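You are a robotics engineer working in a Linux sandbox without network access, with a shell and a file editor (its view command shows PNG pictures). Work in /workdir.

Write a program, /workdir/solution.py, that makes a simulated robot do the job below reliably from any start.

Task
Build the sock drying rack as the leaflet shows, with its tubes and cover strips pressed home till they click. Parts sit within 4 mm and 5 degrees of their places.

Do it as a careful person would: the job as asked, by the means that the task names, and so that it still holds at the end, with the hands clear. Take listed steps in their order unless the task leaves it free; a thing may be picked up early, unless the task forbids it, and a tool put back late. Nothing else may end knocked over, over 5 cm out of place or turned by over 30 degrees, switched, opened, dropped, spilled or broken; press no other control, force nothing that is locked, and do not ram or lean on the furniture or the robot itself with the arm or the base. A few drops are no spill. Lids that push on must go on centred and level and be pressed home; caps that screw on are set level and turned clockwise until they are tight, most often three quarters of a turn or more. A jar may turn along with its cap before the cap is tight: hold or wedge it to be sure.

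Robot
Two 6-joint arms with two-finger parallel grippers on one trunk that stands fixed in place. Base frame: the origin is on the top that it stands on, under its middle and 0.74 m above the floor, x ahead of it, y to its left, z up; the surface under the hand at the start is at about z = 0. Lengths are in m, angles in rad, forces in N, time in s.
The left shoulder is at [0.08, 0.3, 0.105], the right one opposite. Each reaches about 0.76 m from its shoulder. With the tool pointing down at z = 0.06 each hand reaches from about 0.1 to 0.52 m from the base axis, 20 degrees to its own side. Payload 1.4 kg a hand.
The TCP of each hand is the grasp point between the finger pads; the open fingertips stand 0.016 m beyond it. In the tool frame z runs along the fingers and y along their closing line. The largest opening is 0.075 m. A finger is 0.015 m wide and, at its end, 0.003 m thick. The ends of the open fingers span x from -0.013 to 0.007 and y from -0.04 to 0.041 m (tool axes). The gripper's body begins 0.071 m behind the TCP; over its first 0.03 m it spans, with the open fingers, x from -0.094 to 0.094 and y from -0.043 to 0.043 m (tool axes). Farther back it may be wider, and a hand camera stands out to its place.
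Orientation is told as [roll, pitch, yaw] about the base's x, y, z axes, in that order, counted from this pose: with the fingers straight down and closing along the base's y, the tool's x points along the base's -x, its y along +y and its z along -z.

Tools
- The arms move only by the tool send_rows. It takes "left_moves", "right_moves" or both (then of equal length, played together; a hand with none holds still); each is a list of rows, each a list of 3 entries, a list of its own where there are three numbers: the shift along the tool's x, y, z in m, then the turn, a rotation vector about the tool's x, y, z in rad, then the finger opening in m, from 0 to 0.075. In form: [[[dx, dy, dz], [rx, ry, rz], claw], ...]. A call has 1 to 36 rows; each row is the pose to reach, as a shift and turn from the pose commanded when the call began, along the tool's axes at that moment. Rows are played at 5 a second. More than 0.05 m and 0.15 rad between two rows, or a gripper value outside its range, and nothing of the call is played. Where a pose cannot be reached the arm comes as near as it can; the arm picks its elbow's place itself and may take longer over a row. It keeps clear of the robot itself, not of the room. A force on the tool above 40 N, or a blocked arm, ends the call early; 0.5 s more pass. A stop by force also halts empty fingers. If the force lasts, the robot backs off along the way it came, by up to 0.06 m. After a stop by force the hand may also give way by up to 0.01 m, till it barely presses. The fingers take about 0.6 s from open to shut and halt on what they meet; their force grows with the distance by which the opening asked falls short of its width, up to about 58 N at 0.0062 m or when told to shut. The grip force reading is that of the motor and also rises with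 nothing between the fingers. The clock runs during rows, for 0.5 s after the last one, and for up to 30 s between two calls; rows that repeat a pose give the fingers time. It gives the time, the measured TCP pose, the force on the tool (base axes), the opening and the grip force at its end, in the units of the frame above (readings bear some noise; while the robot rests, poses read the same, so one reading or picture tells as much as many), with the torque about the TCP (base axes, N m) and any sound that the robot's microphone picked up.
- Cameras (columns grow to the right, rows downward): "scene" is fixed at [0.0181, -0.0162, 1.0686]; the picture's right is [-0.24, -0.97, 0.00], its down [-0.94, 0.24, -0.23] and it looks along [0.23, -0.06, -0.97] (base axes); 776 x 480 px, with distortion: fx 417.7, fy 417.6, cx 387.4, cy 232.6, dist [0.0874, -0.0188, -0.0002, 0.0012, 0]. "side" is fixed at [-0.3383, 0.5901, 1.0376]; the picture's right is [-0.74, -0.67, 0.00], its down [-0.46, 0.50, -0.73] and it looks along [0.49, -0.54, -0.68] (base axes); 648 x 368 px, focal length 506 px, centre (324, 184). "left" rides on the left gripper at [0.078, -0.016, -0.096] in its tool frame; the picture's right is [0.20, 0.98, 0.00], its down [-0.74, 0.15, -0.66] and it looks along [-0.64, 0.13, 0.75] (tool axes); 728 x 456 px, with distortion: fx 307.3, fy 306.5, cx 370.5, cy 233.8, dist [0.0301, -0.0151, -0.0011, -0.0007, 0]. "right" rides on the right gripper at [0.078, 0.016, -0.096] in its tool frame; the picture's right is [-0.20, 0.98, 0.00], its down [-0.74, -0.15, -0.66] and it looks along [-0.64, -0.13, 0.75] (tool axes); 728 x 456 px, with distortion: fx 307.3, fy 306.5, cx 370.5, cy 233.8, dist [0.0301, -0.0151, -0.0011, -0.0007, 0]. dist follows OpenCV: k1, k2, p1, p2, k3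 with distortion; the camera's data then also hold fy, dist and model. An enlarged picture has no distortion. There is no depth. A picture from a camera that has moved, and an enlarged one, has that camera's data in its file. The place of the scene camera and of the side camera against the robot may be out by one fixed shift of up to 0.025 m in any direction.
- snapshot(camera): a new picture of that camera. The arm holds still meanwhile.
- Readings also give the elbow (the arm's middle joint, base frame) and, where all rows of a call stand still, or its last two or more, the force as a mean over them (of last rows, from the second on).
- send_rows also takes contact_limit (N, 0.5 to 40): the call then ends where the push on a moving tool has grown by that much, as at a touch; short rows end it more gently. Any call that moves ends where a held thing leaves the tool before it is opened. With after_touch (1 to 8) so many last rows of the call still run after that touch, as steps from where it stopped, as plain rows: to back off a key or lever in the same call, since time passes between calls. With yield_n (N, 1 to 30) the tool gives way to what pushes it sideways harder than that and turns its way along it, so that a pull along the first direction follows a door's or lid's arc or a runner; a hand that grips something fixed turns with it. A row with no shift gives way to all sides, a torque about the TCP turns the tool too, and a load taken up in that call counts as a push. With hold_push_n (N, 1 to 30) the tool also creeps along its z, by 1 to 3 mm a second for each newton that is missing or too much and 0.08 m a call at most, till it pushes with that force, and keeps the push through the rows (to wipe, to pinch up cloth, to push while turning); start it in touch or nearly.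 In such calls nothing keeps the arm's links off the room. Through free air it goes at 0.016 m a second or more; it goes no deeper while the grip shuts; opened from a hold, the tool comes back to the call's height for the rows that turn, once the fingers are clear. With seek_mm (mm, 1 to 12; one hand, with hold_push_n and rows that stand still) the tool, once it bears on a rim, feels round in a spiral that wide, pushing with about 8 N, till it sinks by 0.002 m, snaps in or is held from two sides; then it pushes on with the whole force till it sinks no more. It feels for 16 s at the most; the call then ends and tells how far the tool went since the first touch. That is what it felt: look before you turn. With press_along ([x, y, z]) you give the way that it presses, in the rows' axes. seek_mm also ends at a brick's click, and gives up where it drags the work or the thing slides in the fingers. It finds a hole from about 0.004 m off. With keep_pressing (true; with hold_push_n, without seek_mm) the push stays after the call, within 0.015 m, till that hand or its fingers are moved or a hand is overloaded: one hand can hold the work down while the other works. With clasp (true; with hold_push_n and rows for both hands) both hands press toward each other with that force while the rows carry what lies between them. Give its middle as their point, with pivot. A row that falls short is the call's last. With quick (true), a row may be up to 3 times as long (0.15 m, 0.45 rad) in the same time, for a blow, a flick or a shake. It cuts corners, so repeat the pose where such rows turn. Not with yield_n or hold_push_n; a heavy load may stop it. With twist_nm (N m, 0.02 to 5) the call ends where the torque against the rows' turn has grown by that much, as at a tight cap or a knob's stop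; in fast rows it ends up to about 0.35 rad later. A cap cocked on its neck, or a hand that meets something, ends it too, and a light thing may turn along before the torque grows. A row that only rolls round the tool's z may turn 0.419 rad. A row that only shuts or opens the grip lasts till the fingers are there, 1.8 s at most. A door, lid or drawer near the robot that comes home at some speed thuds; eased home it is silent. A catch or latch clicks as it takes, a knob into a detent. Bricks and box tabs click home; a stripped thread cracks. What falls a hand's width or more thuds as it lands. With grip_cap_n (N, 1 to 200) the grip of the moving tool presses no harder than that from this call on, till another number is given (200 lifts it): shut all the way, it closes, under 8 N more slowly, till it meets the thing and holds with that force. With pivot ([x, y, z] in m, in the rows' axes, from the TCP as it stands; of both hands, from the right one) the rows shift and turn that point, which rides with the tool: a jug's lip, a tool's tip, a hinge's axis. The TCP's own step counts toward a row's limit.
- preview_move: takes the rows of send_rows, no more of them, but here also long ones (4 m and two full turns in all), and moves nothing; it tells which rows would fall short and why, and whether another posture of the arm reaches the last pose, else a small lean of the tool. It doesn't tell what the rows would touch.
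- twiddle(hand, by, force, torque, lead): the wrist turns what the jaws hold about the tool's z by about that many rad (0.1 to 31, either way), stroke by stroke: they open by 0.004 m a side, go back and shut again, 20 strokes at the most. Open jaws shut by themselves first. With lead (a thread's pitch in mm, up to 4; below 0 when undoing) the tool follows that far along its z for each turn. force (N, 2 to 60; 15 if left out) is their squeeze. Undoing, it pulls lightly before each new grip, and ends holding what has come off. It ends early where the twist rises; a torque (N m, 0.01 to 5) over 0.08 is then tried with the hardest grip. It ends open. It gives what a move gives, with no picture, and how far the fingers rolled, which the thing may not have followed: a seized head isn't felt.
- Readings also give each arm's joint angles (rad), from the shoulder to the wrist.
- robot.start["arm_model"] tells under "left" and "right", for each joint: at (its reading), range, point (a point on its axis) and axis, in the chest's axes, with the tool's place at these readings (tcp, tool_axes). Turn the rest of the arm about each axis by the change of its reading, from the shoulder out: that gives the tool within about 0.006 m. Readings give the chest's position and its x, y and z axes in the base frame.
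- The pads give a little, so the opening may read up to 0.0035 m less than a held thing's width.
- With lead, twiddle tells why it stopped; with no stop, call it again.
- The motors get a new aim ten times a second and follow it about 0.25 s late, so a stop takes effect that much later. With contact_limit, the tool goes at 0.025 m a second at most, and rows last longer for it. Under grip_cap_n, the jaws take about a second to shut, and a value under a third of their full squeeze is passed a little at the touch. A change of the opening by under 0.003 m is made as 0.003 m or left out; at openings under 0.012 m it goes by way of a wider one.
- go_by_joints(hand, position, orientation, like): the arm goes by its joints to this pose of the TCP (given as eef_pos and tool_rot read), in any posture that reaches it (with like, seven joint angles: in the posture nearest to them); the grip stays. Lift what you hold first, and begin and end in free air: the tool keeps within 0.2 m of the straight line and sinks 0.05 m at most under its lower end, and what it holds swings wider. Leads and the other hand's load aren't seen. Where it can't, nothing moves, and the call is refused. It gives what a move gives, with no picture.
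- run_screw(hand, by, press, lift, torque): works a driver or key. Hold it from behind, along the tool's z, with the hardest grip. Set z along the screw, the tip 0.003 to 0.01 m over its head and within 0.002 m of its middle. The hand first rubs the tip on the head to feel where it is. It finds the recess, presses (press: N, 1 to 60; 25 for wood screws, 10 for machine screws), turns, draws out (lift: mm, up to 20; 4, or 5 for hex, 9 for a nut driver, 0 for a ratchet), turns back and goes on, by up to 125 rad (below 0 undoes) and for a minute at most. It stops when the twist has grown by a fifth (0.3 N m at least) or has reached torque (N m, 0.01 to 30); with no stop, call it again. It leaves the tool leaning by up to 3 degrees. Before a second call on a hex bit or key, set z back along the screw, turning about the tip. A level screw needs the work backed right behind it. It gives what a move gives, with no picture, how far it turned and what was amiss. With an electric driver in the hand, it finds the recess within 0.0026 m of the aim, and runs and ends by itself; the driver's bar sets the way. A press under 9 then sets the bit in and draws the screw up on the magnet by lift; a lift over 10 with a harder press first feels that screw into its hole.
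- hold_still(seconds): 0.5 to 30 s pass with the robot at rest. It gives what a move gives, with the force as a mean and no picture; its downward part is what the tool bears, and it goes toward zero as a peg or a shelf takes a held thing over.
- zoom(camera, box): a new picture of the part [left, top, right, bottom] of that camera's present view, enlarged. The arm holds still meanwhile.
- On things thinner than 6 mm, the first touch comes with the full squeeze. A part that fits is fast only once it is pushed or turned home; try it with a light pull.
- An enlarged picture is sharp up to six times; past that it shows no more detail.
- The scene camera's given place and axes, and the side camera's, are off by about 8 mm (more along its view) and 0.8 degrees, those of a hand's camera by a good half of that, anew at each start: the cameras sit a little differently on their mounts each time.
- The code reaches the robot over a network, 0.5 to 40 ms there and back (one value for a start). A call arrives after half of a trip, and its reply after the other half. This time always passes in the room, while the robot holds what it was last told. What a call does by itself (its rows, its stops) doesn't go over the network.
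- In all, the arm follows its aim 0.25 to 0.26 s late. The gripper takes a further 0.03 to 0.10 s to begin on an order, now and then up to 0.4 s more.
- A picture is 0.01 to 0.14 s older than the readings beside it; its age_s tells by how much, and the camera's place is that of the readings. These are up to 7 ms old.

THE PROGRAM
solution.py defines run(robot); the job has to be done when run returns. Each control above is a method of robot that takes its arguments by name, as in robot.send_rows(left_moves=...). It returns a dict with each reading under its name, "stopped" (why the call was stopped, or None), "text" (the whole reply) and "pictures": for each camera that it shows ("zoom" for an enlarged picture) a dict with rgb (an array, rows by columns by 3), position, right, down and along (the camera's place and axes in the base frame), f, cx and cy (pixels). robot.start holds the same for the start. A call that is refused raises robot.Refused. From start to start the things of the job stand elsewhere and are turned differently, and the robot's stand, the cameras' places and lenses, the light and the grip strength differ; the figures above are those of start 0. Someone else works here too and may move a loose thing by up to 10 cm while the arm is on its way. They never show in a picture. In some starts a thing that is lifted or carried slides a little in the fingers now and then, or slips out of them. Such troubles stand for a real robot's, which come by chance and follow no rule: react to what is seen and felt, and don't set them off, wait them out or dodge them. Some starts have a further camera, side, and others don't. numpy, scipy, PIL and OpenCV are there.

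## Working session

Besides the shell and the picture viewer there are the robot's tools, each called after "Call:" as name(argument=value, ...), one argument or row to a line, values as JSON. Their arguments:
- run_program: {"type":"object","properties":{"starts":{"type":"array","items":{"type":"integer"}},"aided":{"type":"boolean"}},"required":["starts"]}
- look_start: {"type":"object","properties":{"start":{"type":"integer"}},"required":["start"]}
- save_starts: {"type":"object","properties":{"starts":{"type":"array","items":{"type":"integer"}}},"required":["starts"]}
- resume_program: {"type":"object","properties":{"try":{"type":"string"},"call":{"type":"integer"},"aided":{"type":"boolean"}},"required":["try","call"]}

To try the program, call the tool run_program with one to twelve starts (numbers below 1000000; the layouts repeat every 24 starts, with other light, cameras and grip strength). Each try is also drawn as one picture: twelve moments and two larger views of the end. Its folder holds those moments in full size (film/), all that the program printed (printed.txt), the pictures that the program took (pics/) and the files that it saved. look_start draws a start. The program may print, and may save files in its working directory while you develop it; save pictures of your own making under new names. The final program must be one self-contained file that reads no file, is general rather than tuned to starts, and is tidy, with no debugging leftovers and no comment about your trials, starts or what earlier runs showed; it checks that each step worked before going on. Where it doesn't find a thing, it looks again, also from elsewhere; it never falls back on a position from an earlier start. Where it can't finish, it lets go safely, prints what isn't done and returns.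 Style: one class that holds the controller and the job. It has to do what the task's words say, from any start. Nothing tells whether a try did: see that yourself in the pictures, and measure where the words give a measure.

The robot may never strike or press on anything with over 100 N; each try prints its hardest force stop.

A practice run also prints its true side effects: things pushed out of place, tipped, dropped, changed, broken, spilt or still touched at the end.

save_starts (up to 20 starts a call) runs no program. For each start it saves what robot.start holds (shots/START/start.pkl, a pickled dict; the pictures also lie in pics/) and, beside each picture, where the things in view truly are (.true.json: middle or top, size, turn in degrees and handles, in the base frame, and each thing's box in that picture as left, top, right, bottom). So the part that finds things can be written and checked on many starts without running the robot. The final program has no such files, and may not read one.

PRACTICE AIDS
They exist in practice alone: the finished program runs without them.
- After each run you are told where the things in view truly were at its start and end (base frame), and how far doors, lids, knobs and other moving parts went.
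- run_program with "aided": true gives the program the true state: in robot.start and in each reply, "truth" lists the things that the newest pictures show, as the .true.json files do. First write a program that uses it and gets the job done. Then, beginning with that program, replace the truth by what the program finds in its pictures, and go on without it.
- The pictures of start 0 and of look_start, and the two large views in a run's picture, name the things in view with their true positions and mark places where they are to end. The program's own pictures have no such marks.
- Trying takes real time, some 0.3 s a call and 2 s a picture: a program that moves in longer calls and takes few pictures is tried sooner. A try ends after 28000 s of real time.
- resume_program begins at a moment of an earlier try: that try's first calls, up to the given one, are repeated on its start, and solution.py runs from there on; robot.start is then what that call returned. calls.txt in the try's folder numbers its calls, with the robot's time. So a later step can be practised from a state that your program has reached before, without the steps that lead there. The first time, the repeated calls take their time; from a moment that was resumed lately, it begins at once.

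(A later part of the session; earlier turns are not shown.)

Call:
run_program(
  starts=[432,433,434,435,436,437,438,439,440,441,442,443],
)

```text
start 432: the program ran to its end; ended at 1502 s after 815 calls; force stops 0; side effects: none; picture: runs/031_start432/film.png
truly, at the start (base frame, m): rack base middle [0.306, -0.188, 0.017], turned -178.0 degrees; notched rail middle [0.338, -0.447, 0.024], turned -7.0 degrees; notched rail middle [0.4, -0.47, 0.024], turned 0.0 degrees; drying rod middle [0.132, 0.109, 0.023], turned -103.0 degrees; drying rod middle [0.165, 0.101, 0.023], turned -103.0 degrees; drying rod middle [0.198, 0.094, 0.023], turned -103.0 degrees; drying rod middle [0.231, 0.086, 0.023], turned -103.0 degrees; drying rod middle [0.264, 0.079, 0.023], turned -103.0 degrees; drying rod middle [0.298, 0.071, 0.023], turned -103.0 degrees; upright tube middle [0.476, -0.413, 0.085], turned -95.0 degrees; upright tube middle [0.471, -0.473, 0.085], turned -95.0 degrees; upright tube middle [0.466, -0.533, 0.085], turned -95.0 degrees; upright tube middle [0.461, -0.593, 0.085], turned -95.0 degrees; cover strip middle [0.118, -0.434, 0.005], turned -92.0 degrees; cover strip middle [0.271, -0.458, 0.005], turned 5.0 degrees; small hanger middle [0.447, 0.525, 0.005], turned -90.0 degrees
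truly, at the end (base frame, m): rack base middle [0.307, -0.188, 0.017], turned -177.0 degrees; notched rail middle [0.419, -0.184, 0.174], turned 3.0 degrees; notched rail middle [0.194, -0.194, 0.174], turned -177.0 degrees; drying rod middle [0.308, -0.24, 0.183], turned -178.0 degrees; drying rod middle [0.308, -0.206, 0.183], turned -178.0 degrees; drying rod middle [0.304, -0.138, 0.183], turned 2.0 degrees; drying rod middle [0.307, -0.172, 0.183], turned 3.0 degrees; drying rod middle [0.31, -0.274, 0.183], turned -178.0 degrees; drying rod middle [0.304, -0.104, 0.183], turned 2.0 degrees; upright tube middle [0.422, -0.259, 0.086], turned 51.0 degrees; upright tube middle [0.199, -0.269, 0.086], turned 34.0 degrees; upright tube middle [0.192, -0.117, 0.086], turned -98.0 degrees; upright tube middle [0.416, -0.107, 0.086], turned -11.0 degrees; cover strip middle [0.194, -0.194, 0.194], turned 3.0 degrees; cover strip middle [0.419, -0.184, 0.194], turned -177.0 degrees
the tube does not go in

start 433: the program ran to its end; ended at 1328 s after 667 calls; force stops 0; side effects: none; picture: runs/031_start433/film.png
truly, at the start (base frame, m): rack base middle [0.359, 0.235, 0.017], turned -174.0 degrees; notched rail middle [0.314, -0.102, 0.024], turned 0.0 degrees; notched rail middle [0.368, -0.07, 0.024], turned -5.0 degrees; drying rod middle [0.143, 0.588, 0.023], turned -101.0 degrees; drying rod middle [0.176, 0.581, 0.023], turned -101.0 degrees; drying rod middle [0.21, 0.575, 0.023], turned -101.0 degrees; drying rod middle [0.243, 0.568, 0.023], turned -101.0 degrees; drying rod middle [0.277, 0.562, 0.023], turned -101.0 degrees; drying rod middle [0.31, 0.556, 0.023], turned -101.0 degrees; upright tube middle [0.49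, 0.038, 0.085], turned -95.0 degrees; upright tube middle [0.485, -0.022, 0.085], turned -95.0 degrees; upright tube middle [0.48, -0.082, 0.085], turned -95.0 degrees; upright tube middle [0.474, -0.142, 0.085], turned -95.0 degrees; cover strip middle [0.137, -0.057, 0.005], turned 29.0 degrees; cover strip middle [0.254, -0.008, 0.005], turned 9.0 degrees; leaflet middle [0.66, 0.201, 0.133], turned -94.0 degrees
truly, at the end (base frame, m): rack base middle [0.359, 0.235, 0.017], turned -174.0 degrees; notched rail middle [0.47, 0.247, 0.174], turned 6.0 degrees; notched rail middle [0.247, 0.223, 0.174], turned 6.0 degrees; drying rod middle [0.352, 0.286, 0.183], turned -174.0 degrees; drying rod middle [0.349, 0.32, 0.183], turned -174.0 degrees; drying rod middle [0.362, 0.184, 0.183], turned -174.0 degrees; drying rod middle [0.359, 0.218, 0.183], turned -174.0 degrees; drying rod middle [0.355, 0.252, 0.183], turned -174.0 degrees; drying rod middle [0.365, 0.15, 0.183], turned -174.0 degrees; upright tube middle [0.24, 0.298, 0.086], turned 29.0 degrees; upright tube middle [0.478, 0.171, 0.086], turned -41.0 degrees; upright tube middle [0.462, 0.322, 0.086], turned -103.0 degrees; upright tube middle [0.256, 0.147, 0.086], turned -165.0 degrees; cover strip middle [0.247, 0.223, 0.194], turned 6.0 degrees; cover strip middle [0.47, 0.247, 0.194], turned 6.0 degrees

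start 434: the program ran to its end; ended at 1341 s after 680 calls; force stops 0; side effects: none; picture: runs/031_start434/film.png
truly, at the start (base frame, m): rack base middle [0.266, 0.066, 0.017], turned -2.0 degrees; notched rail middle [0.35, -0.37, 0.024], turned -177.0 degrees; notched rail middle [0.408, -0.254, 0.024], turned 1.0 degrees; drying rod middle [0.284, 0.321, 0.023], turned -57.0 degrees; drying rod middle [0.313, 0.34, 0.023], turned -57.0 degrees; drying rod middle [0.341, 0.358, 0.023], turned -57.0 degrees; drying rod middle [0.37, 0.377, 0.023], turned -57.0 degrees; drying rod middle [0.398, 0.396, 0.023], turned -57.0 degrees; drying rod middle [0.426, 0.414, 0.023], turned -57.0 degrees; upright tube middle [0.479, -0.212, 0.085], turned -85.0 degrees; upright tube middle [0.484, -0.272, 0.085], turned -85.0 degrees; upright tube middle [0.489, -0.332, 0.085], turned -85.0 degrees; upright tube middle [0.495, -0.392, 0.085], turned -85.0 degrees; cover strip middle [0.08, -0.153, 0.005], turned 49.0 degrees; cover strip middle [0.244, -0.257, 0.005], turned -26.0 degrees; tube holder middle [0.487, -0.302, 0.016], turned -85.0 degrees
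truly, at the end (base frame, m): rack base middle [0.266, 0.065, 0.017], turned -2.0 degrees; notched rail middle [0.378, 0.062, 0.174], turned -2.0 degrees; notched rail middle [0.154, 0.069, 0.174], turned 178.0 degrees; drying rod middle [0.267, 0.116, 0.183], turned -2.0 degrees; drying rod middle [0.262, 0.015, 0.183], turned -2.0 degrees; drying rod middle [0.268, 0.15, 0.183], turned -2.0 degrees; drying rod middle [0.263, 0.048, 0.183], turned 178.0 degrees; drying rod middle [0.265, 0.082, 0.183], turned -2.0 degrees; drying rod middle [0.261, -0.019, 0.183], turned 178.0 degrees; upright tube middle [0.375, -0.015, 0.086], turned -91.0 degrees; upright tube middle [0.157, 0.145, 0.086], turned 129.0 degrees; upright tube middle [0.38, 0.137, 0.086], turned -65.0 degrees; upright tube middle [0.151, -0.007, 0.086], turned 29.0 degrees; cover strip middle [0.154, 0.069, 0.194], turned -2.0 degrees; cover strip middle [0.378, 0.062, 0.194], turned -2.0 degrees

start 435: the program ran to its end; ended at 1387 s after 724 calls; force stops 0; side effects: none; picture: runs/031_start435/film.png
truly, at the start (base frame, m): rack base middle [0.25, -0.168, 0.017], turned -78.0 degrees; notched rail middle [0.349, -0.5, 0.024], turned 4.0 degrees; notched rail middle [0.4, -0.47, 0.024], turned 0.0 degrees; drying rod middle [0.255, 0.163, 0.023], turned -81.0 degrees; drying rod middle [0.289, 0.168, 0.023], turned -81.0 degrees; drying rod middle [0.322, 0.174, 0.023], turned -81.0 degrees; drying rod middle [0.356, 0.179, 0.023], turned -81.0 degrees; drying rod middle [0.389, 0.185, 0.023], turned -81.0 degrees; drying rod middle [0.423, 0.19, 0.023], turned -81.0 degrees; upright tube middle [0.487, -0.368, 0.085], turned -99.0 degrees; upright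 tube middle [0.484, -0.427, 0.085], turned -93.0 degrees; upright tube middle [0.482, -0.487, 0.085], turned -93.0 degrees; upright tube middle [0.479, -0.547, 0.085], turned -93.0 degrees; cover strip middle [0.145, -0.523, 0.005], turned -56.0 degrees; cover strip middle [0.291, -0.45, 0.005], turned 4.0 degrees; rod rest middle [0.34, 0.177, 0.013], turned -81.0 degrees
truly, at the end (base frame, m): rack base middle [0.249, -0.169, 0.017], turned -78.0 degrees; notched rail middle [0.226, -0.059, 0.174], turned 102.0 degrees; notched rail middle [0.271, -0.279, 0.174], turned 102.0 degrees; drying rod middle [0.299, -0.158, 0.183], turned -78.0 degrees; drying rod middle [0.266, -0.166, 0.183], turned -78.0 degrees; drying rod middle [0.199, -0.18, 0.183], turned -78.0 degrees; drying rod middle [0.332, -0.153, 0.183], turned -78.0 degrees; drying rod middle [0.232, -0.172, 0.183], turned -79.0 degrees; drying rod middle [0.165, -0.186, 0.183], turned -78.0 degrees; upright tube middle [0.197, -0.294, 0.086], turned -82.0 degrees; upright tube middle [0.152, -0.075, 0.086], turned -82.0 degrees; upright tube middle [0.346, -0.263, 0.086], turned -33.0 degrees; upright tube middle [0.301, -0.044, 0.086], turned -108.0 degrees; cover strip middle [0.226, -0.059, 0.194], turned 102.0 degrees; cover strip middle [0.271, -0.279, 0.194], turned 102.0 degrees

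start 436: the program ran to its end; ended at 1504 s after 807 calls; force stops 0; side effects: none; picture: runs/031_start436/film.png
truly, at the start (base frame, m): rack base middle [0.364, 0.123, 0.017], turned 105.0 degrees; notched rail middle [0.344, -0.215, 0.024], turned 1.0 degrees; notched rail middle [0.398, -0.179, 0.024], turned -3.0 degrees; drying rod middle [0.154, 0.486, 0.023], turned -102.0 degrees; drying rod middle [0.187, 0.48, 0.023], turned -102.0 degrees; drying rod middle [0.221, 0.473, 0.023], turned -102.0 degrees; drying rod middle [0.254, 0.466, 0.023], turned -102.0 degrees; drying rod middle [0.287, 0.459, 0.023], turned -102.0 degrees; drying rod middle [0.321, 0.452, 0.023], turned -102.0 degrees; upright tube middle [0.479, -0.121, 0.085], turned -85.0 degrees; upright tube middle [0.484, -0.181, 0.085], turned -85.0 degrees; upright tube middle [0.489, -0.241, 0.085], turned -85.0 degrees; upright tube middle [0.494, -0.301, 0.085], turned -85.0 degrees; cover strip middle [0.078, -0.041, 0.005], turned -179.0 degrees; cover strip middle [0.239, -0.246, 0.005], turned 168.0 degrees; rod rest middle [0.238, 0.469, 0.013], turned -102.0 degrees
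truly, at the end (base frame, m): rack base middle [0.364, 0.122, 0.017], turned 104.0 degrees; notched rail middle [0.336, 0.231, 0.174], turned 105.0 degrees; notched rail middle [0.391, 0.014, 0.174], turned -76.0 degrees; drying rod middle [0.446, 0.142, 0.183], turned 104.0 degrees; drying rod middle [0.347, 0.117, 0.183], turned 104.0 degrees; drying rod middle [0.413, 0.134, 0.183], turned 104.0 degrees; drying rod middle [0.38, 0.124, 0.183], turned 104.0 degrees; drying rod middle [0.315, 0.107, 0.183], turned 105.0 degrees; drying rod middle [0.281, 0.1, 0.183], turned 105.0 degrees; upright tube middle [0.409, 0.25, 0.086], turned 20.0 degrees; upright tube middle [0.465, 0.033, 0.086], turned -100.0 degrees; upright tube middle [0.262, 0.212, 0.086], turned 43.0 degrees; upright tube middle [0.318, -0.005, 0.086], turned 3.0 degrees; cover strip middle [0.336, 0.231, 0.194], turned -75.0 degrees; cover strip middle [0.391, 0.014, 0.194], turned 104.0 degrees
stopped in row 7 (right hand): the held thing left the tool; the commanded pose is now the measured one
stopped in row 7 (right hand): the held thing left the tool; the commanded pose is now the measured one
the strip is no longer where it was
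stopped in row 6 (left hand): the held thing left the tool; the commanded pose is now the measured one

start 437: the program ran to its end; ended at 1376 s after 697 calls; force stops 0; side effects: none; picture: runs/031_start437/film.png
truly, at the start (base frame, m): rack base middle [0.28, -0.192, 0.017], turned -102.0 degrees; notched rail middle [0.446, -0.163, 0.024], turned 0.0 degrees; notched rail middle [0.355, -0.505, 0.024], turned -180.0 degrees; drying rod middle [0.213, 0.182, 0.023], turned -110.0 degrees; drying rod middle [0.245, 0.171, 0.023], turned -110.0 degrees; drying rod middle [0.277, 0.16, 0.023], turned -110.0 degrees; drying rod middle [0.31, 0.148, 0.023], turned -110.0 degrees; drying rod middle [0.342, 0.137, 0.023], turned -110.0 degrees; drying rod middle [0.374, 0.126, 0.023], turned -110.0 degrees; upright tube middle [0.488, -0.384, 0.085], turned -95.0 degrees; upright tube middle [0.483, -0.444, 0.085], turned -95.0 degrees; upright tube middle [0.478, -0.504, 0.085], turned -95.0 degrees; upright tube middle [0.473, -0.563, 0.085], turned -95.0 degrees; cover strip middle [0.133, -0.495, 0.005], turned -167.0 degrees; cover strip middle [0.254, -0.474, 0.005], turned -4.0 degrees; rod rest middle [0.294, 0.154, 0.013], turned -110.0 degrees
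truly, at the end (base frame, m): rack base middle [0.28, -0.192, 0.017], turned -102.0 degrees; notched rail middle [0.302, -0.083, 0.174], turned -102.0 degrees; notched rail middle [0.257, -0.302, 0.174], turned -102.0 degrees; drying rod middle [0.263, -0.189, 0.183], turned -102.0 degrees; drying rod middle [0.229, -0.182, 0.183], turned -102.0 degrees; drying rod middle [0.296, -0.196, 0.183], turned -102.0 degrees; drying rod middle [0.363, -0.211, 0.183], turned -102.0 degrees; drying rod middle [0.33, -0.203, 0.183], turned -102.0 degrees; drying rod middle [0.197, -0.176, 0.183], turned 78.0 degrees; upright tube middle [0.183, -0.287, 0.086], turned -113.0 degrees; upright tube middle [0.228, -0.067, 0.086], turned -107.0 degrees; upright tube middle [0.332, -0.317, 0.086], turned -44.0 degrees; upright tube middle [0.377, -0.098, 0.086], turned -10.0 degrees; cover strip middle [0.257, -0.302, 0.194], turned -102.0 degrees; cover strip middle [0.302, -0.083, 0.194], turned 78.0 degrees
the strip is no longer where it was

start 438: the program ran to its end; ended at 1387 s after 702 calls; force stops 0; side effects: none; picture: runs/031_start438/film.png
truly, at the start (base frame, m): rack base middle [0.343, -0.128, 0.017], turned -84.0 degrees; notched rail middle [0.307, -0.474, 0.024], turned 154.0 degrees; notched rail middle [0.401, -0.427, 0.024], turned 2.0 degrees; drying rod middle [0.272, 0.22, 0.023], turned -87.0 degrees; drying rod middle [0.306, 0.222, 0.023], turned -87.0 degrees; drying rod middle [0.34, 0.223, 0.023], turned -87.0 degrees; drying rod middle [0.374, 0.225, 0.023], turned -87.0 degrees; drying rod middle [0.408, 0.227, 0.023], turned -87.0 degrees; drying rod middle [0.442, 0.229, 0.023], turned -87.0 degrees; upright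 tube middle [0.484, -0.369, 0.085], turned -94.0 degrees; upright tube middle [0.479, -0.429, 0.085], turned -94.0 degrees; upright tube middle [0.474, -0.489, 0.085], turned -94.0 degrees; upright tube middle [0.47, -0.548, 0.085], turned -94.0 degrees; cover strip middle [0.21, -0.42, 0.005], turned 0.0 degrees; cover strip middle [0.141, -0.274, 0.005], turned 176.0 degrees; rod rest middle [0.358, 0.224, 0.013], turned -87.0 degrees
truly, at the end (base frame, m): rack base middle [0.343, -0.129, 0.017], turned -83.0 degrees; notched rail middle [0.33, -0.018, 0.174], turned -83.0 degrees; notched rail middle [0.355, -0.241, 0.174], turned 97.0 degrees; drying rod middle [0.36, -0.125, 0.183], turned -84.0 degrees; drying rod middle [0.393, -0.123, 0.183], turned -84.0 degrees; drying rod middle [0.427, -0.118, 0.183], turned -84.0 degrees; drying rod middle [0.325, -0.129, 0.183], turned -84.0 degrees; drying rod middle [0.258, -0.137, 0.183], turned -83.0 degrees; drying rod middle [0.292, -0.134, 0.183], turned -84.0 degrees; upright tube middle [0.28, -0.249, 0.086], turned 0.0 degrees; upright tube middle [0.254, -0.026, 0.086], turned 10.0 degrees; upright tube middle [0.405, -0.009, 0.086], turned -7.0 degrees; upright tube middle [0.431, -0.231, 0.086], turned -149.0 degrees; cover strip middle [0.355, -0.241, 0.194], turned 97.0 degrees; cover strip middle [0.33, -0.018, 0.194], turned -83.0 degrees

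start 439: the program ran to its end; ended at 1371 s after 696 calls; force stops 0; side effects: none; picture: runs/031_start439/film.png
truly, at the start (base frame, m): rack base middle [0.345, -0.034, 0.017], turned -90.0 degrees; notched rail middle [0.452, -0.489, 0.024], turned -88.0 degrees; notched rail middle [0.413, -0.302, 0.024], turned -1.0 degrees; drying rod middle [0.302, 0.312, 0.023], turned -111.0 degrees; drying rod middle [0.334, 0.3, 0.023], turned -111.0 degrees; drying rod middle [0.366, 0.288, 0.023], turned -111.0 degrees; drying rod middle [0.398, 0.276, 0.023], turned -111.0 degrees; drying rod middle [0.429, 0.264, 0.023], turned -111.0 degrees; drying rod middle [0.461, 0.252, 0.023], turned -111.0 degrees; upright tube middle [0.48, -0.243, 0.085], turned -92.0 degrees; upright tube middle [0.479, -0.302, 0.085], turned -91.0 degrees; upright tube middle [0.478, -0.362, 0.085], turned -91.0 degrees; upright tube middle [0.477, -0.422, 0.085], turned -91.0 degrees; cover strip middle [0.12, -0.042, 0.005], turned 179.0 degrees; cover strip middle [0.278, -0.326, 0.005], turned -10.0 degrees; rod rest middle [0.382, 0.282, 0.013], turned -111.0 degrees
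truly, at the end (base frame, m): rack base middle [0.346, -0.034, 0.017], turned -90.0 degrees; notched rail middle [0.346, 0.078, 0.174], turned -91.0 degrees; notched rail middle [0.345, -0.147, 0.174], turned 90.0 degrees; drying rod middle [0.26, -0.036, 0.183], turned -90.0 degrees; drying rod middle [0.43, -0.037, 0.183], turned 90.0 degrees; drying rod middle [0.397, -0.036, 0.183], turned 90.0 degrees; drying rod middle [0.294, -0.036, 0.183], turned 90.0 degrees; drying rod middle [0.328, -0.035, 0.183], turned -90.0 degrees; drying rod middle [0.363, -0.035, 0.183], turned 90.0 degrees; upright tube middle [0.421, -0.147, 0.086], turned 44.0 degrees; upright tube middle [0.422, 0.077, 0.086], turned -15.0 degrees; upright tube middle [0.269, -0.146, 0.086], turned -7.0 degrees; upright tube middle [0.27, 0.078, 0.086], turned -92.0 degrees; cover strip middle [0.346, 0.078, 0.194], turned -90.0 degrees; cover strip middle [0.345, -0.147, 0.194], turned 90.0 degrees

start 440: the program ran to its end; ended at 1429 s after 733 calls; force stops 0; side effects: none; picture: runs/031_start440/film.png
truly, at the start (base frame, m): rack base middle [0.32, 0.128, 0.017], turned -88.0 degrees; notched rail middle [0.337, -0.199, 0.024], turned -1.0 degrees; notched rail middle [0.383, -0.212, 0.024], turned 1.0 degrees; drying rod middle [0.186, 0.495, 0.023], turned -112.0 degrees; drying rod middle [0.217, 0.482, 0.023], turned -112.0 degrees; drying rod middle [0.249, 0.469, 0.023], turned -112.0 degrees; drying rod middle [0.28, 0.457, 0.023], turned -112.0 degrees; drying rod middle [0.312, 0.444, 0.023], turned -112.0 degrees; drying rod middle [0.343, 0.431, 0.023], turned -112.0 degrees; upright tube middle [0.493, -0.108, 0.085], turned -89.0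 degrees; upright tube middle [0.494, -0.168, 0.085], turned -89.0 degrees; upright tube middle [0.495, -0.229, 0.085], turned -100.0 degrees; upright tube middle [0.495, -0.288, 0.085], turned -89.0 degrees; cover strip middle [0.086, -0.034, 0.005], turned -172.0 degrees; cover strip middle [0.282, -0.154, 0.005], turned 1.0 degrees; tube holder middle [0.494, -0.198, 0.016], turned -89.0 degrees
truly, at the end (base frame, m): rack base middle [0.321, 0.128, 0.017], turned -88.0 degrees; notched rail middle [0.317, 0.24, 0.174], turned 92.0 degrees; notched rail middle [0.323, 0.015, 0.174], turned -88.0 degrees; drying rod middle [0.406, 0.132, 0.183], turned 92.0 degrees; drying rod middle [0.372, 0.13, 0.183], turned 92.0 degrees; drying rod middle [0.338, 0.128, 0.183], turned 91.0 degrees; drying rod middle [0.27, 0.126, 0.183], turned 92.0 degrees; drying rod middle [0.303, 0.125, 0.183], turned 92.0 degrees; drying rod middle [0.235, 0.126, 0.183], turned 92.0 degrees; upright tube middle [0.394, 0.242, 0.086], turned -18.0 degrees; upright tube middle [0.242, 0.238, 0.086], turned 73.0 degrees; upright tube middle [0.248, 0.014, 0.086], turned -76.0 degrees; upright tube middle [0.4, 0.018, 0.086], turned 2.0 degrees; cover strip middle [0.317, 0.24, 0.194], turned -88.0 degrees; cover strip middle [0.323, 0.015, 0.194], turned -89.0 degrees
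stopped in row 30 (right hand): the held thing left the tool; the commanded pose is now the measured one

start 441: the program ran to its end; ended at 1399 s after 701 calls; force stops 0; side effects: none; picture: runs/031_start441/film.png
truly, at the start (base frame, m): rack base middle [0.236, 0.003, 0.017], turned 168.0 degrees; notched rail middle [0.336, -0.309, 0.024], turned 9.0 degrees; notched rail middle [0.398, -0.286, 0.024], turned 0.0 degrees; drying rod middle [0.252, 0.317, 0.023], turned -59.0 degrees; drying rod middle [0.281, 0.335, 0.023], turned -59.0 degrees; drying rod middle [0.31, 0.352, 0.023], turned -59.0 degrees; drying rod middle [0.339, 0.37, 0.023], turned -59.0 degrees; drying rod middle [0.368, 0.388, 0.023], turned -59.0 degrees; drying rod middle [0.397, 0.405, 0.023], turned -59.0 degrees; upright tube middle [0.466, -0.234, 0.085], turned -93.0 degrees; upright tube middle [0.475, -0.298, 0.085], turned -85.0 degrees; upright tube middle [0.481, -0.357, 0.085], turned -85.0 degrees; upright tube middle [0.486, -0.417, 0.085], turned -85.0 degrees; cover strip middle [0.155, -0.335, 0.005], turned -177.0 degrees; cover strip middle [0.249, -0.258, 0.005], turned -14.0 degrees; rod rest middle [0.325, 0.362, 0.013], turned -59.0 degrees
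truly, at the end (base frame, m): rack base middle [0.236, 0.003, 0.017], turned 168.0 degrees; notched rail middle [0.345, -0.022, 0.174], turned 168.0 degrees; notched rail middle [0.126, 0.027, 0.174], turned -12.0 degrees; drying rod middle [0.217, -0.08, 0.183], turned -12.0 degrees; drying rod middle [0.223, -0.047, 0.183], turned -13.0 degrees; drying rod middle [0.247, 0.053, 0.183], turned 167.0 degrees; drying rod middle [0.238, 0.02, 0.183], turned 168.0 degrees; drying rod middle [0.232, -0.014, 0.183], turned 168.0 degrees; drying rod middle [0.255, 0.086, 0.183], turned 167.0 degrees; upright tube middle [0.11, -0.048, 0.086], turned 100.0 degrees; upright tube middle [0.362, 0.053, 0.086], turned 24.0 degrees; upright tube middle [0.329, -0.096, 0.086], turned 13.0 degrees; upright tube middle [0.143, 0.101, 0.086], turned 127.0 degrees; cover strip middle [0.126, 0.027, 0.194], turned 168.0 degrees; cover strip middle [0.345, -0.022, 0.194], turned -12.0 degrees
the strip is no longer where it was

start 442: the program ran to its end; ended at 1421 s after 739 calls; force stops 0; side effects: none; picture: runs/031_start442/film.png
truly, at the start (base frame, m): rack base middle [0.243, -0.343, 0.017], turned -91.0 degrees; notched rail middle [0.055, -0.646, 0.024], turned -8.0 degrees; notched rail middle [0.276, -0.751, 0.024], turned -177.0 degrees; drying rod middle [0.221, 0.005, 0.023], turned -95.0 degrees; drying rod middle [0.254, 0.002, 0.023], turned -95.0 degrees; drying rod middle [0.288, -0.001, 0.023], turned -95.0 degrees; drying rod middle [0.322, -0.004, 0.023], turned -95.0 degrees; drying rod middle [0.356, -0.007, 0.023], turned -95.0 degrees; drying rod middle [0.39, -0.01, 0.023], turned -95.0 degrees; upright tube middle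 [0.408, -0.585, 0.085], turned -67.0 degrees; upright tube middle [0.431, -0.64, 0.085], turned -67.0 degrees; upright tube middle [0.455, -0.695, 0.085], turned -67.0 degrees; upright tube middle [0.478, -0.751, 0.085], turned -67.0 degrees; cover strip middle [0.123, -0.619, 0.005], turned -7.0 degrees; cover strip middle [0.223, -0.615, 0.005], turned 5.0 degrees; small hanger middle [0.397, 0.375, 0.005], turned -90.0 degrees
truly, at the end (base frame, m): rack base middle [0.243, -0.343, 0.017], turned -91.0 degrees; notched rail middle [0.241, -0.455, 0.174], turned 89.0 degrees; notched rail middle [0.244, -0.23, 0.174], turned -91.0 degrees; drying rod middle [0.293, -0.345, 0.183], turned -91.0 degrees; drying rod middle [0.191, -0.344, 0.183], turned 89.0 degrees; drying rod middle [0.157, -0.341, 0.183], turned 89.0 degrees; drying rod middle [0.259, -0.344, 0.183], turned -91.0 degrees; drying rod middle [0.226, -0.344, 0.183], turned 89.0 degrees; drying rod middle [0.327, -0.345, 0.183], turned 89.0 degrees; upright tube middle [0.168, -0.23, 0.086], turned -34.0 degrees; upright tube middle [0.166, -0.454, 0.086], turned -70.0 degrees; upright tube middle [0.32, -0.231, 0.086], turned -100.0 degrees; upright tube middle [0.318, -0.455, 0.086], turned -17.0 degrees; cover strip middle [0.241, -0.455, 0.194], turned 90.0 degrees; cover strip middle [0.244, -0.23, 0.194], turned 89.0 degrees

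start 443: the program ran to its end; ended at 1327 s after 669 calls; force stops 0; side effects: none; picture: runs/031_start443/film.png
truly, at the start (base frame, m): rack base middle [0.278, -0.225, 0.017], turned 177.0 degrees; notched rail middle [0.405, -0.771, 0.024], turned 115.0 degrees; notched rail middle [0.303, -0.578, 0.024], turned -4.0 degrees; drying rod middle [0.209, 0.059, 0.023], turned -79.0 degrees; drying rod middle [0.243, 0.065, 0.023], turned -79.0 degrees; drying rod middle [0.276, 0.072, 0.023], turned -79.0 degrees; drying rod middle [0.309, 0.078, 0.023], turned -79.0 degrees; drying rod middle [0.343, 0.085, 0.023], turned -79.0 degrees; drying rod middle [0.376, 0.092, 0.023], turned -79.0 degrees; upright tube middle [0.476, -0.481, 0.085], turned -98.0 degrees; upright tube middle [0.468, -0.54, 0.085], turned -98.0 degrees; upright tube middle [0.46, -0.6, 0.085], turned -98.0 degrees; upright tube middle [0.453, -0.659, 0.085], turned -98.0 degrees; cover strip middle [0.204, -0.575, 0.005], turned 2.0 degrees; cover strip middle [0.099, -0.535, 0.005], turned -146.0 degrees; small hanger middle [0.447, 0.425, 0.005], turned -90.0 degrees
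truly, at the end (base frame, m): rack base middle [0.279, -0.225, 0.017], turned 177.0 degrees; notched rail middle [0.39, -0.231, 0.174], turned 177.0 degrees; notched rail middle [0.167, -0.22, 0.174], turned 177.0 degrees; drying rod middle [0.28, -0.174, 0.183], turned -3.0 degrees; drying rod middle [0.286, -0.141, 0.183], turned -3.0 degrees; drying rod middle [0.278, -0.242, 0.183], turned 177.0 degrees; drying rod middle [0.279, -0.209, 0.183], turned 177.0 degrees; drying rod middle [0.277, -0.276, 0.183], turned 177.0 degrees; drying rod middle [0.274, -0.311, 0.183], turned 177.0 degrees; upright tube middle [0.163, -0.295, 0.086], turned -99.0 degrees; upright tube middle [0.171, -0.143, 0.086], turned -109.0 degrees; upright tube middle [0.394, -0.155, 0.086], turned -2.0 degrees; upright tube middle [0.387, -0.306, 0.086], turned 18.0 degrees; cover strip middle [0.167, -0.22, 0.194], turned 177.0 degrees; cover strip middle [0.39, -0.231, 0.194], turned -3.0 degrees
```

```bash
cd /workdir; cat fin.py; ls runs/031_start436; cat runs/031_start436/printed.txt | cut -c1-300; grep -n "left the tool\|thud\|leant" runs/031_start4*/calls.txt | cut -c1-250 | head -30; head -5 runs/031_start436/calls.txt
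```

```text
# fin.py RUN : true end errors of the parts against the base (from the last truth that the program saw)
import sys,glob,pickle,os,numpy as np
for d in sorted(glob.glob(f'/workdir/runs/{int(sys.argv[1]):03d}_start*')):
    for n in sorted((int(f[:-4]) for f in os.listdir(d+'/rp')),reverse=True):
        k,a,p,t=pickle.load(open(f'{d}/rp/{n}.pkl','rb'))
        if k=='snapshot' and a['camera']=='scene' and t: break
    b=[x for x in t if x['name']=='rack base'][0]
    tu=np.array([x['centre'] for x in t if x['name']=='upright tube' and abs(x['centre'][2]-.086)<.002 and np.linalg.norm(np.subtract(x['centre'],b['centre'])[:2])<.14])
    ra=np.array([x['centre'] for x in t if x['name']=='notched rail' and x['centre'][2]>.1]+[x['centre'] for x in t if x['name']=='cover strip' and x['centre'][2]>.1])
    if len(ra)<2: print(d[-8:],'unfinished');continue
    u=np.linalg.svd(ra[:,:2]-ra[:,:2].mean(0))[2][0];c=np.array(b['centre'][:2])
    print(d.split('_')[-1],'rods along',sorted(round(float((x['centre'][:2]-c)@u)*1000,1) for x in t if x['name']=='drying rod' and x['centre'][2]>.1),'z',sorted({round(x['centre'][2]*1000) for x in t if x['name'] in('drying rod','cover strip','notched rail','upright tube')}))
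calls.txt
film
film.png
pics
printed.txt
solution.py
stopped in row 7 (right hand): the held thing left the tool; the commanded pose is now the measured one
stopped in row 7 (right hand): the held thing left the tool; the commanded pose is now the measured one
the strip is no longer where it was
stopped in row 6 (left hand): the held thing left the tool; the commanded pose is now the measured one
1 3.6 s send_rows
2 7.1 s send_rows
3 11.7 s send_rows
4 13.3 s send_rows
5 18.2 s send_rows
```

View /workdir/runs/031_start436/film.png

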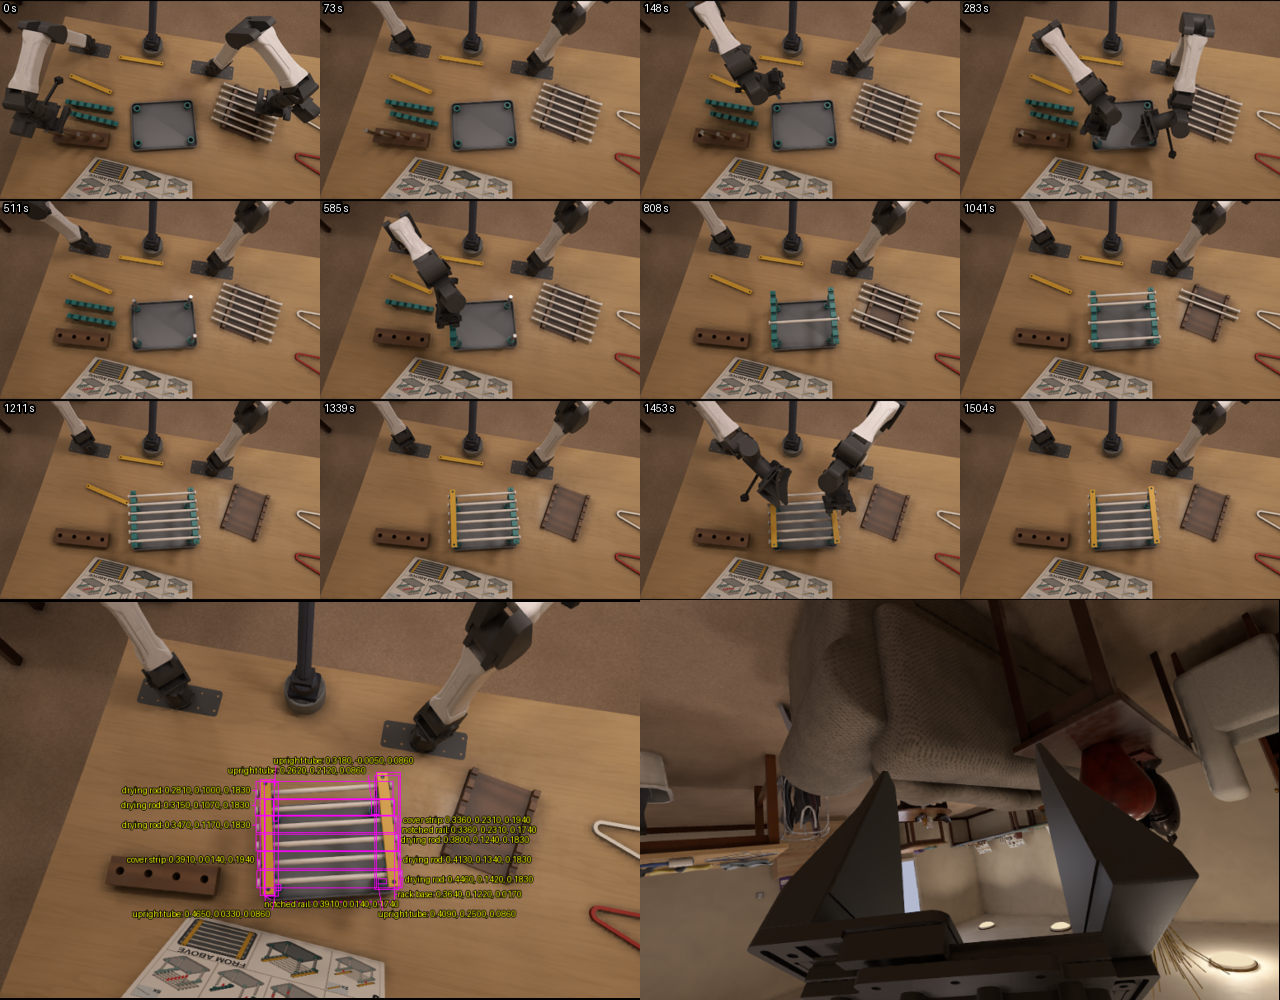

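```bash
cd /workdir && cat > ends.py <<'E'
# ends.py FILE : lines "start base(x y) 2 rails 6 rods 4 tubes 2 strips" in mm -> worst offset of each kind from its place
import sys,numpy as np
N=(np.arange(6)-2.5)*34
for l in open(sys.argv[1]):
    v=list(map(float,l.split()));s=int(v[0]);yaw=v[1];p=np.reshape(v[2:],(-1,2));b,ra,ro,tu,st=p[0],p[1:3],p[3:9],p[9:13],p[13:]
    def err(P,G,a):
        R=np.array([[np.cos(a),np.sin(a)],[-np.sin(a),np.cos(a)]]);d=np.linalg.norm(((P-b)@R.T)[:,None]-np.array(G),axis=2)
        assert len(set(d.argmin(1)))==len(G);return d.min(1)
    S=[(x,y) for x in(-112,112) for y in(-76,76)];A=np.radians(yaw+np.linspace(-.6,.6,61));a=A[np.argmin([(err(tu,S,x)**2).sum() for x in A])]
    print(s,'tube %.1f rail %.1f rod %.1f strip %.1f'%(err(tu,S,a).max(),err(ra,[(-112,0),(112,0)],a).max(),err(ro,[(0,y) for y in N],a).max(),err(st,[(-112,0),(112,0)],a).max()))
E
cat > e31.txt <<'E'
432 -177 307 -188 419 -184 194 -194 308 -240 308 -206 304 -138 307 -172 310 -274 304 -104 422 -259 199 -269 192 -117 416 -107 194 -194 419 -184
433 -174 359 235 470 247 247 223 352 286 349 320 362 184 359 218 355 252 365 150 240 298 478 171 462 322 256 147 247 223 470 247
434 -2 266 65 378 62 154 69 267 116 262 15 268 150 263 48 265 82 261 -19 375 -15 157 145 380 137 151 -7 154 69 378 62
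435 -78 249 -169 226 -59 271 -279 299 -158 266 -166 199 -180 332 -153 232 -172 165 -186 197 -294 152 -75 346 -263 301 -44 226 -59 271 -279
436 104 364 122 336 231 391 14 446 142 347 117 413 134 380 124 315 107 281 100 409 250 465 33 262 212 318 -5 336 231 391 14
437 -102 280 -192 302 -83 257 -302 263 -189 229 -182 296 -196 363 -211 330 -203 197 -176 183 -287 228 -67 332 -317 377 -98 257 -302 302 -83
438 -83 343 -129 330 -18 355 -241 360 -125 393 -123 427 -118 325 -129 258 -137 292 -134 280 -249 254 -26 405 -9 431 -231 355 -241 330 -18
439 -90 346 -34 346 78 345 -147 260 -36 430 -37 397 -36 294 -36 328 -35 363 -35 421 -147 422 77 269 -146 270 78 346 78 345 -147
440 -88 321 128 317 240 323 15 406 132 372 130 338 128 270 126 303 125 235 126 394 242 242 238 248 14 400 18 317 240 323 15
441 168 236 3 345 -22 126 27 217 -80 223 -47 247 53 238 20 232 -14 255 86 110 -48 362 53 329 -96 143 101 126 27 345 -22
442 -91 243 -343 241 -455 244 -230 293 -345 191 -344 157 -341 259 -344 226 -344 327 -345 168 -230 166 -454 320 -231 318 -455 241 -455 244 -230
443 177 279 -225 390 -231 167 -220 280 -174 286 -141 278 -242 279 -209 277 -276 274 -311 163 -295 171 -143 394 -155 387 -306 167 -220 390 -231
E
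python3 ends.py e31.txt
python3 - <<'E'
import cv2,numpy as np
ims=[cv2.resize(cv2.imread(f'/workdir/runs/031_start{s}/film.png')[600:1000,:640],None,fx=.75,fy=.75,interpolation=cv2.INTER_AREA) for s in range(432,444)]
cv2.imwrite('/workdir/v/a.png',np.vstack([np.hstack(ims[i:i+3]) for i in range(0,12,3)]))
E
```

```text
432 tube 0.6 rail 1.5 rod 1.6 strip 1.5
433 tube 0.8 rail 0.6 rod 3.1 strip 0.6
434 tube 0.7 rail 1.0 rod 2.4 strip 1.0
435 tube 0.3 rail 0.7 rod 1.2 strip 0.7
436 tube 0.8 rail 1.1 rod 2.3 strip 1.1
437 tube 0.5 rail 0.9 rod 2.0 strip 0.9
438 tube 0.8 rail 1.2 rod 2.3 strip 1.2
439 tube 0.8 rail 1.1 rod 2.7 strip 1.1
440 tube 0.1 rail 1.4 rod 2.7 strip 1.4
441 tube 0.9 rail 1.0 rod 2.1 strip 1.0
442 tube 0.6 rail 1.1 rod 1.9 strip 1.1
443 tube 0.8 rail 0.9 rod 2.8 strip 0.9
```

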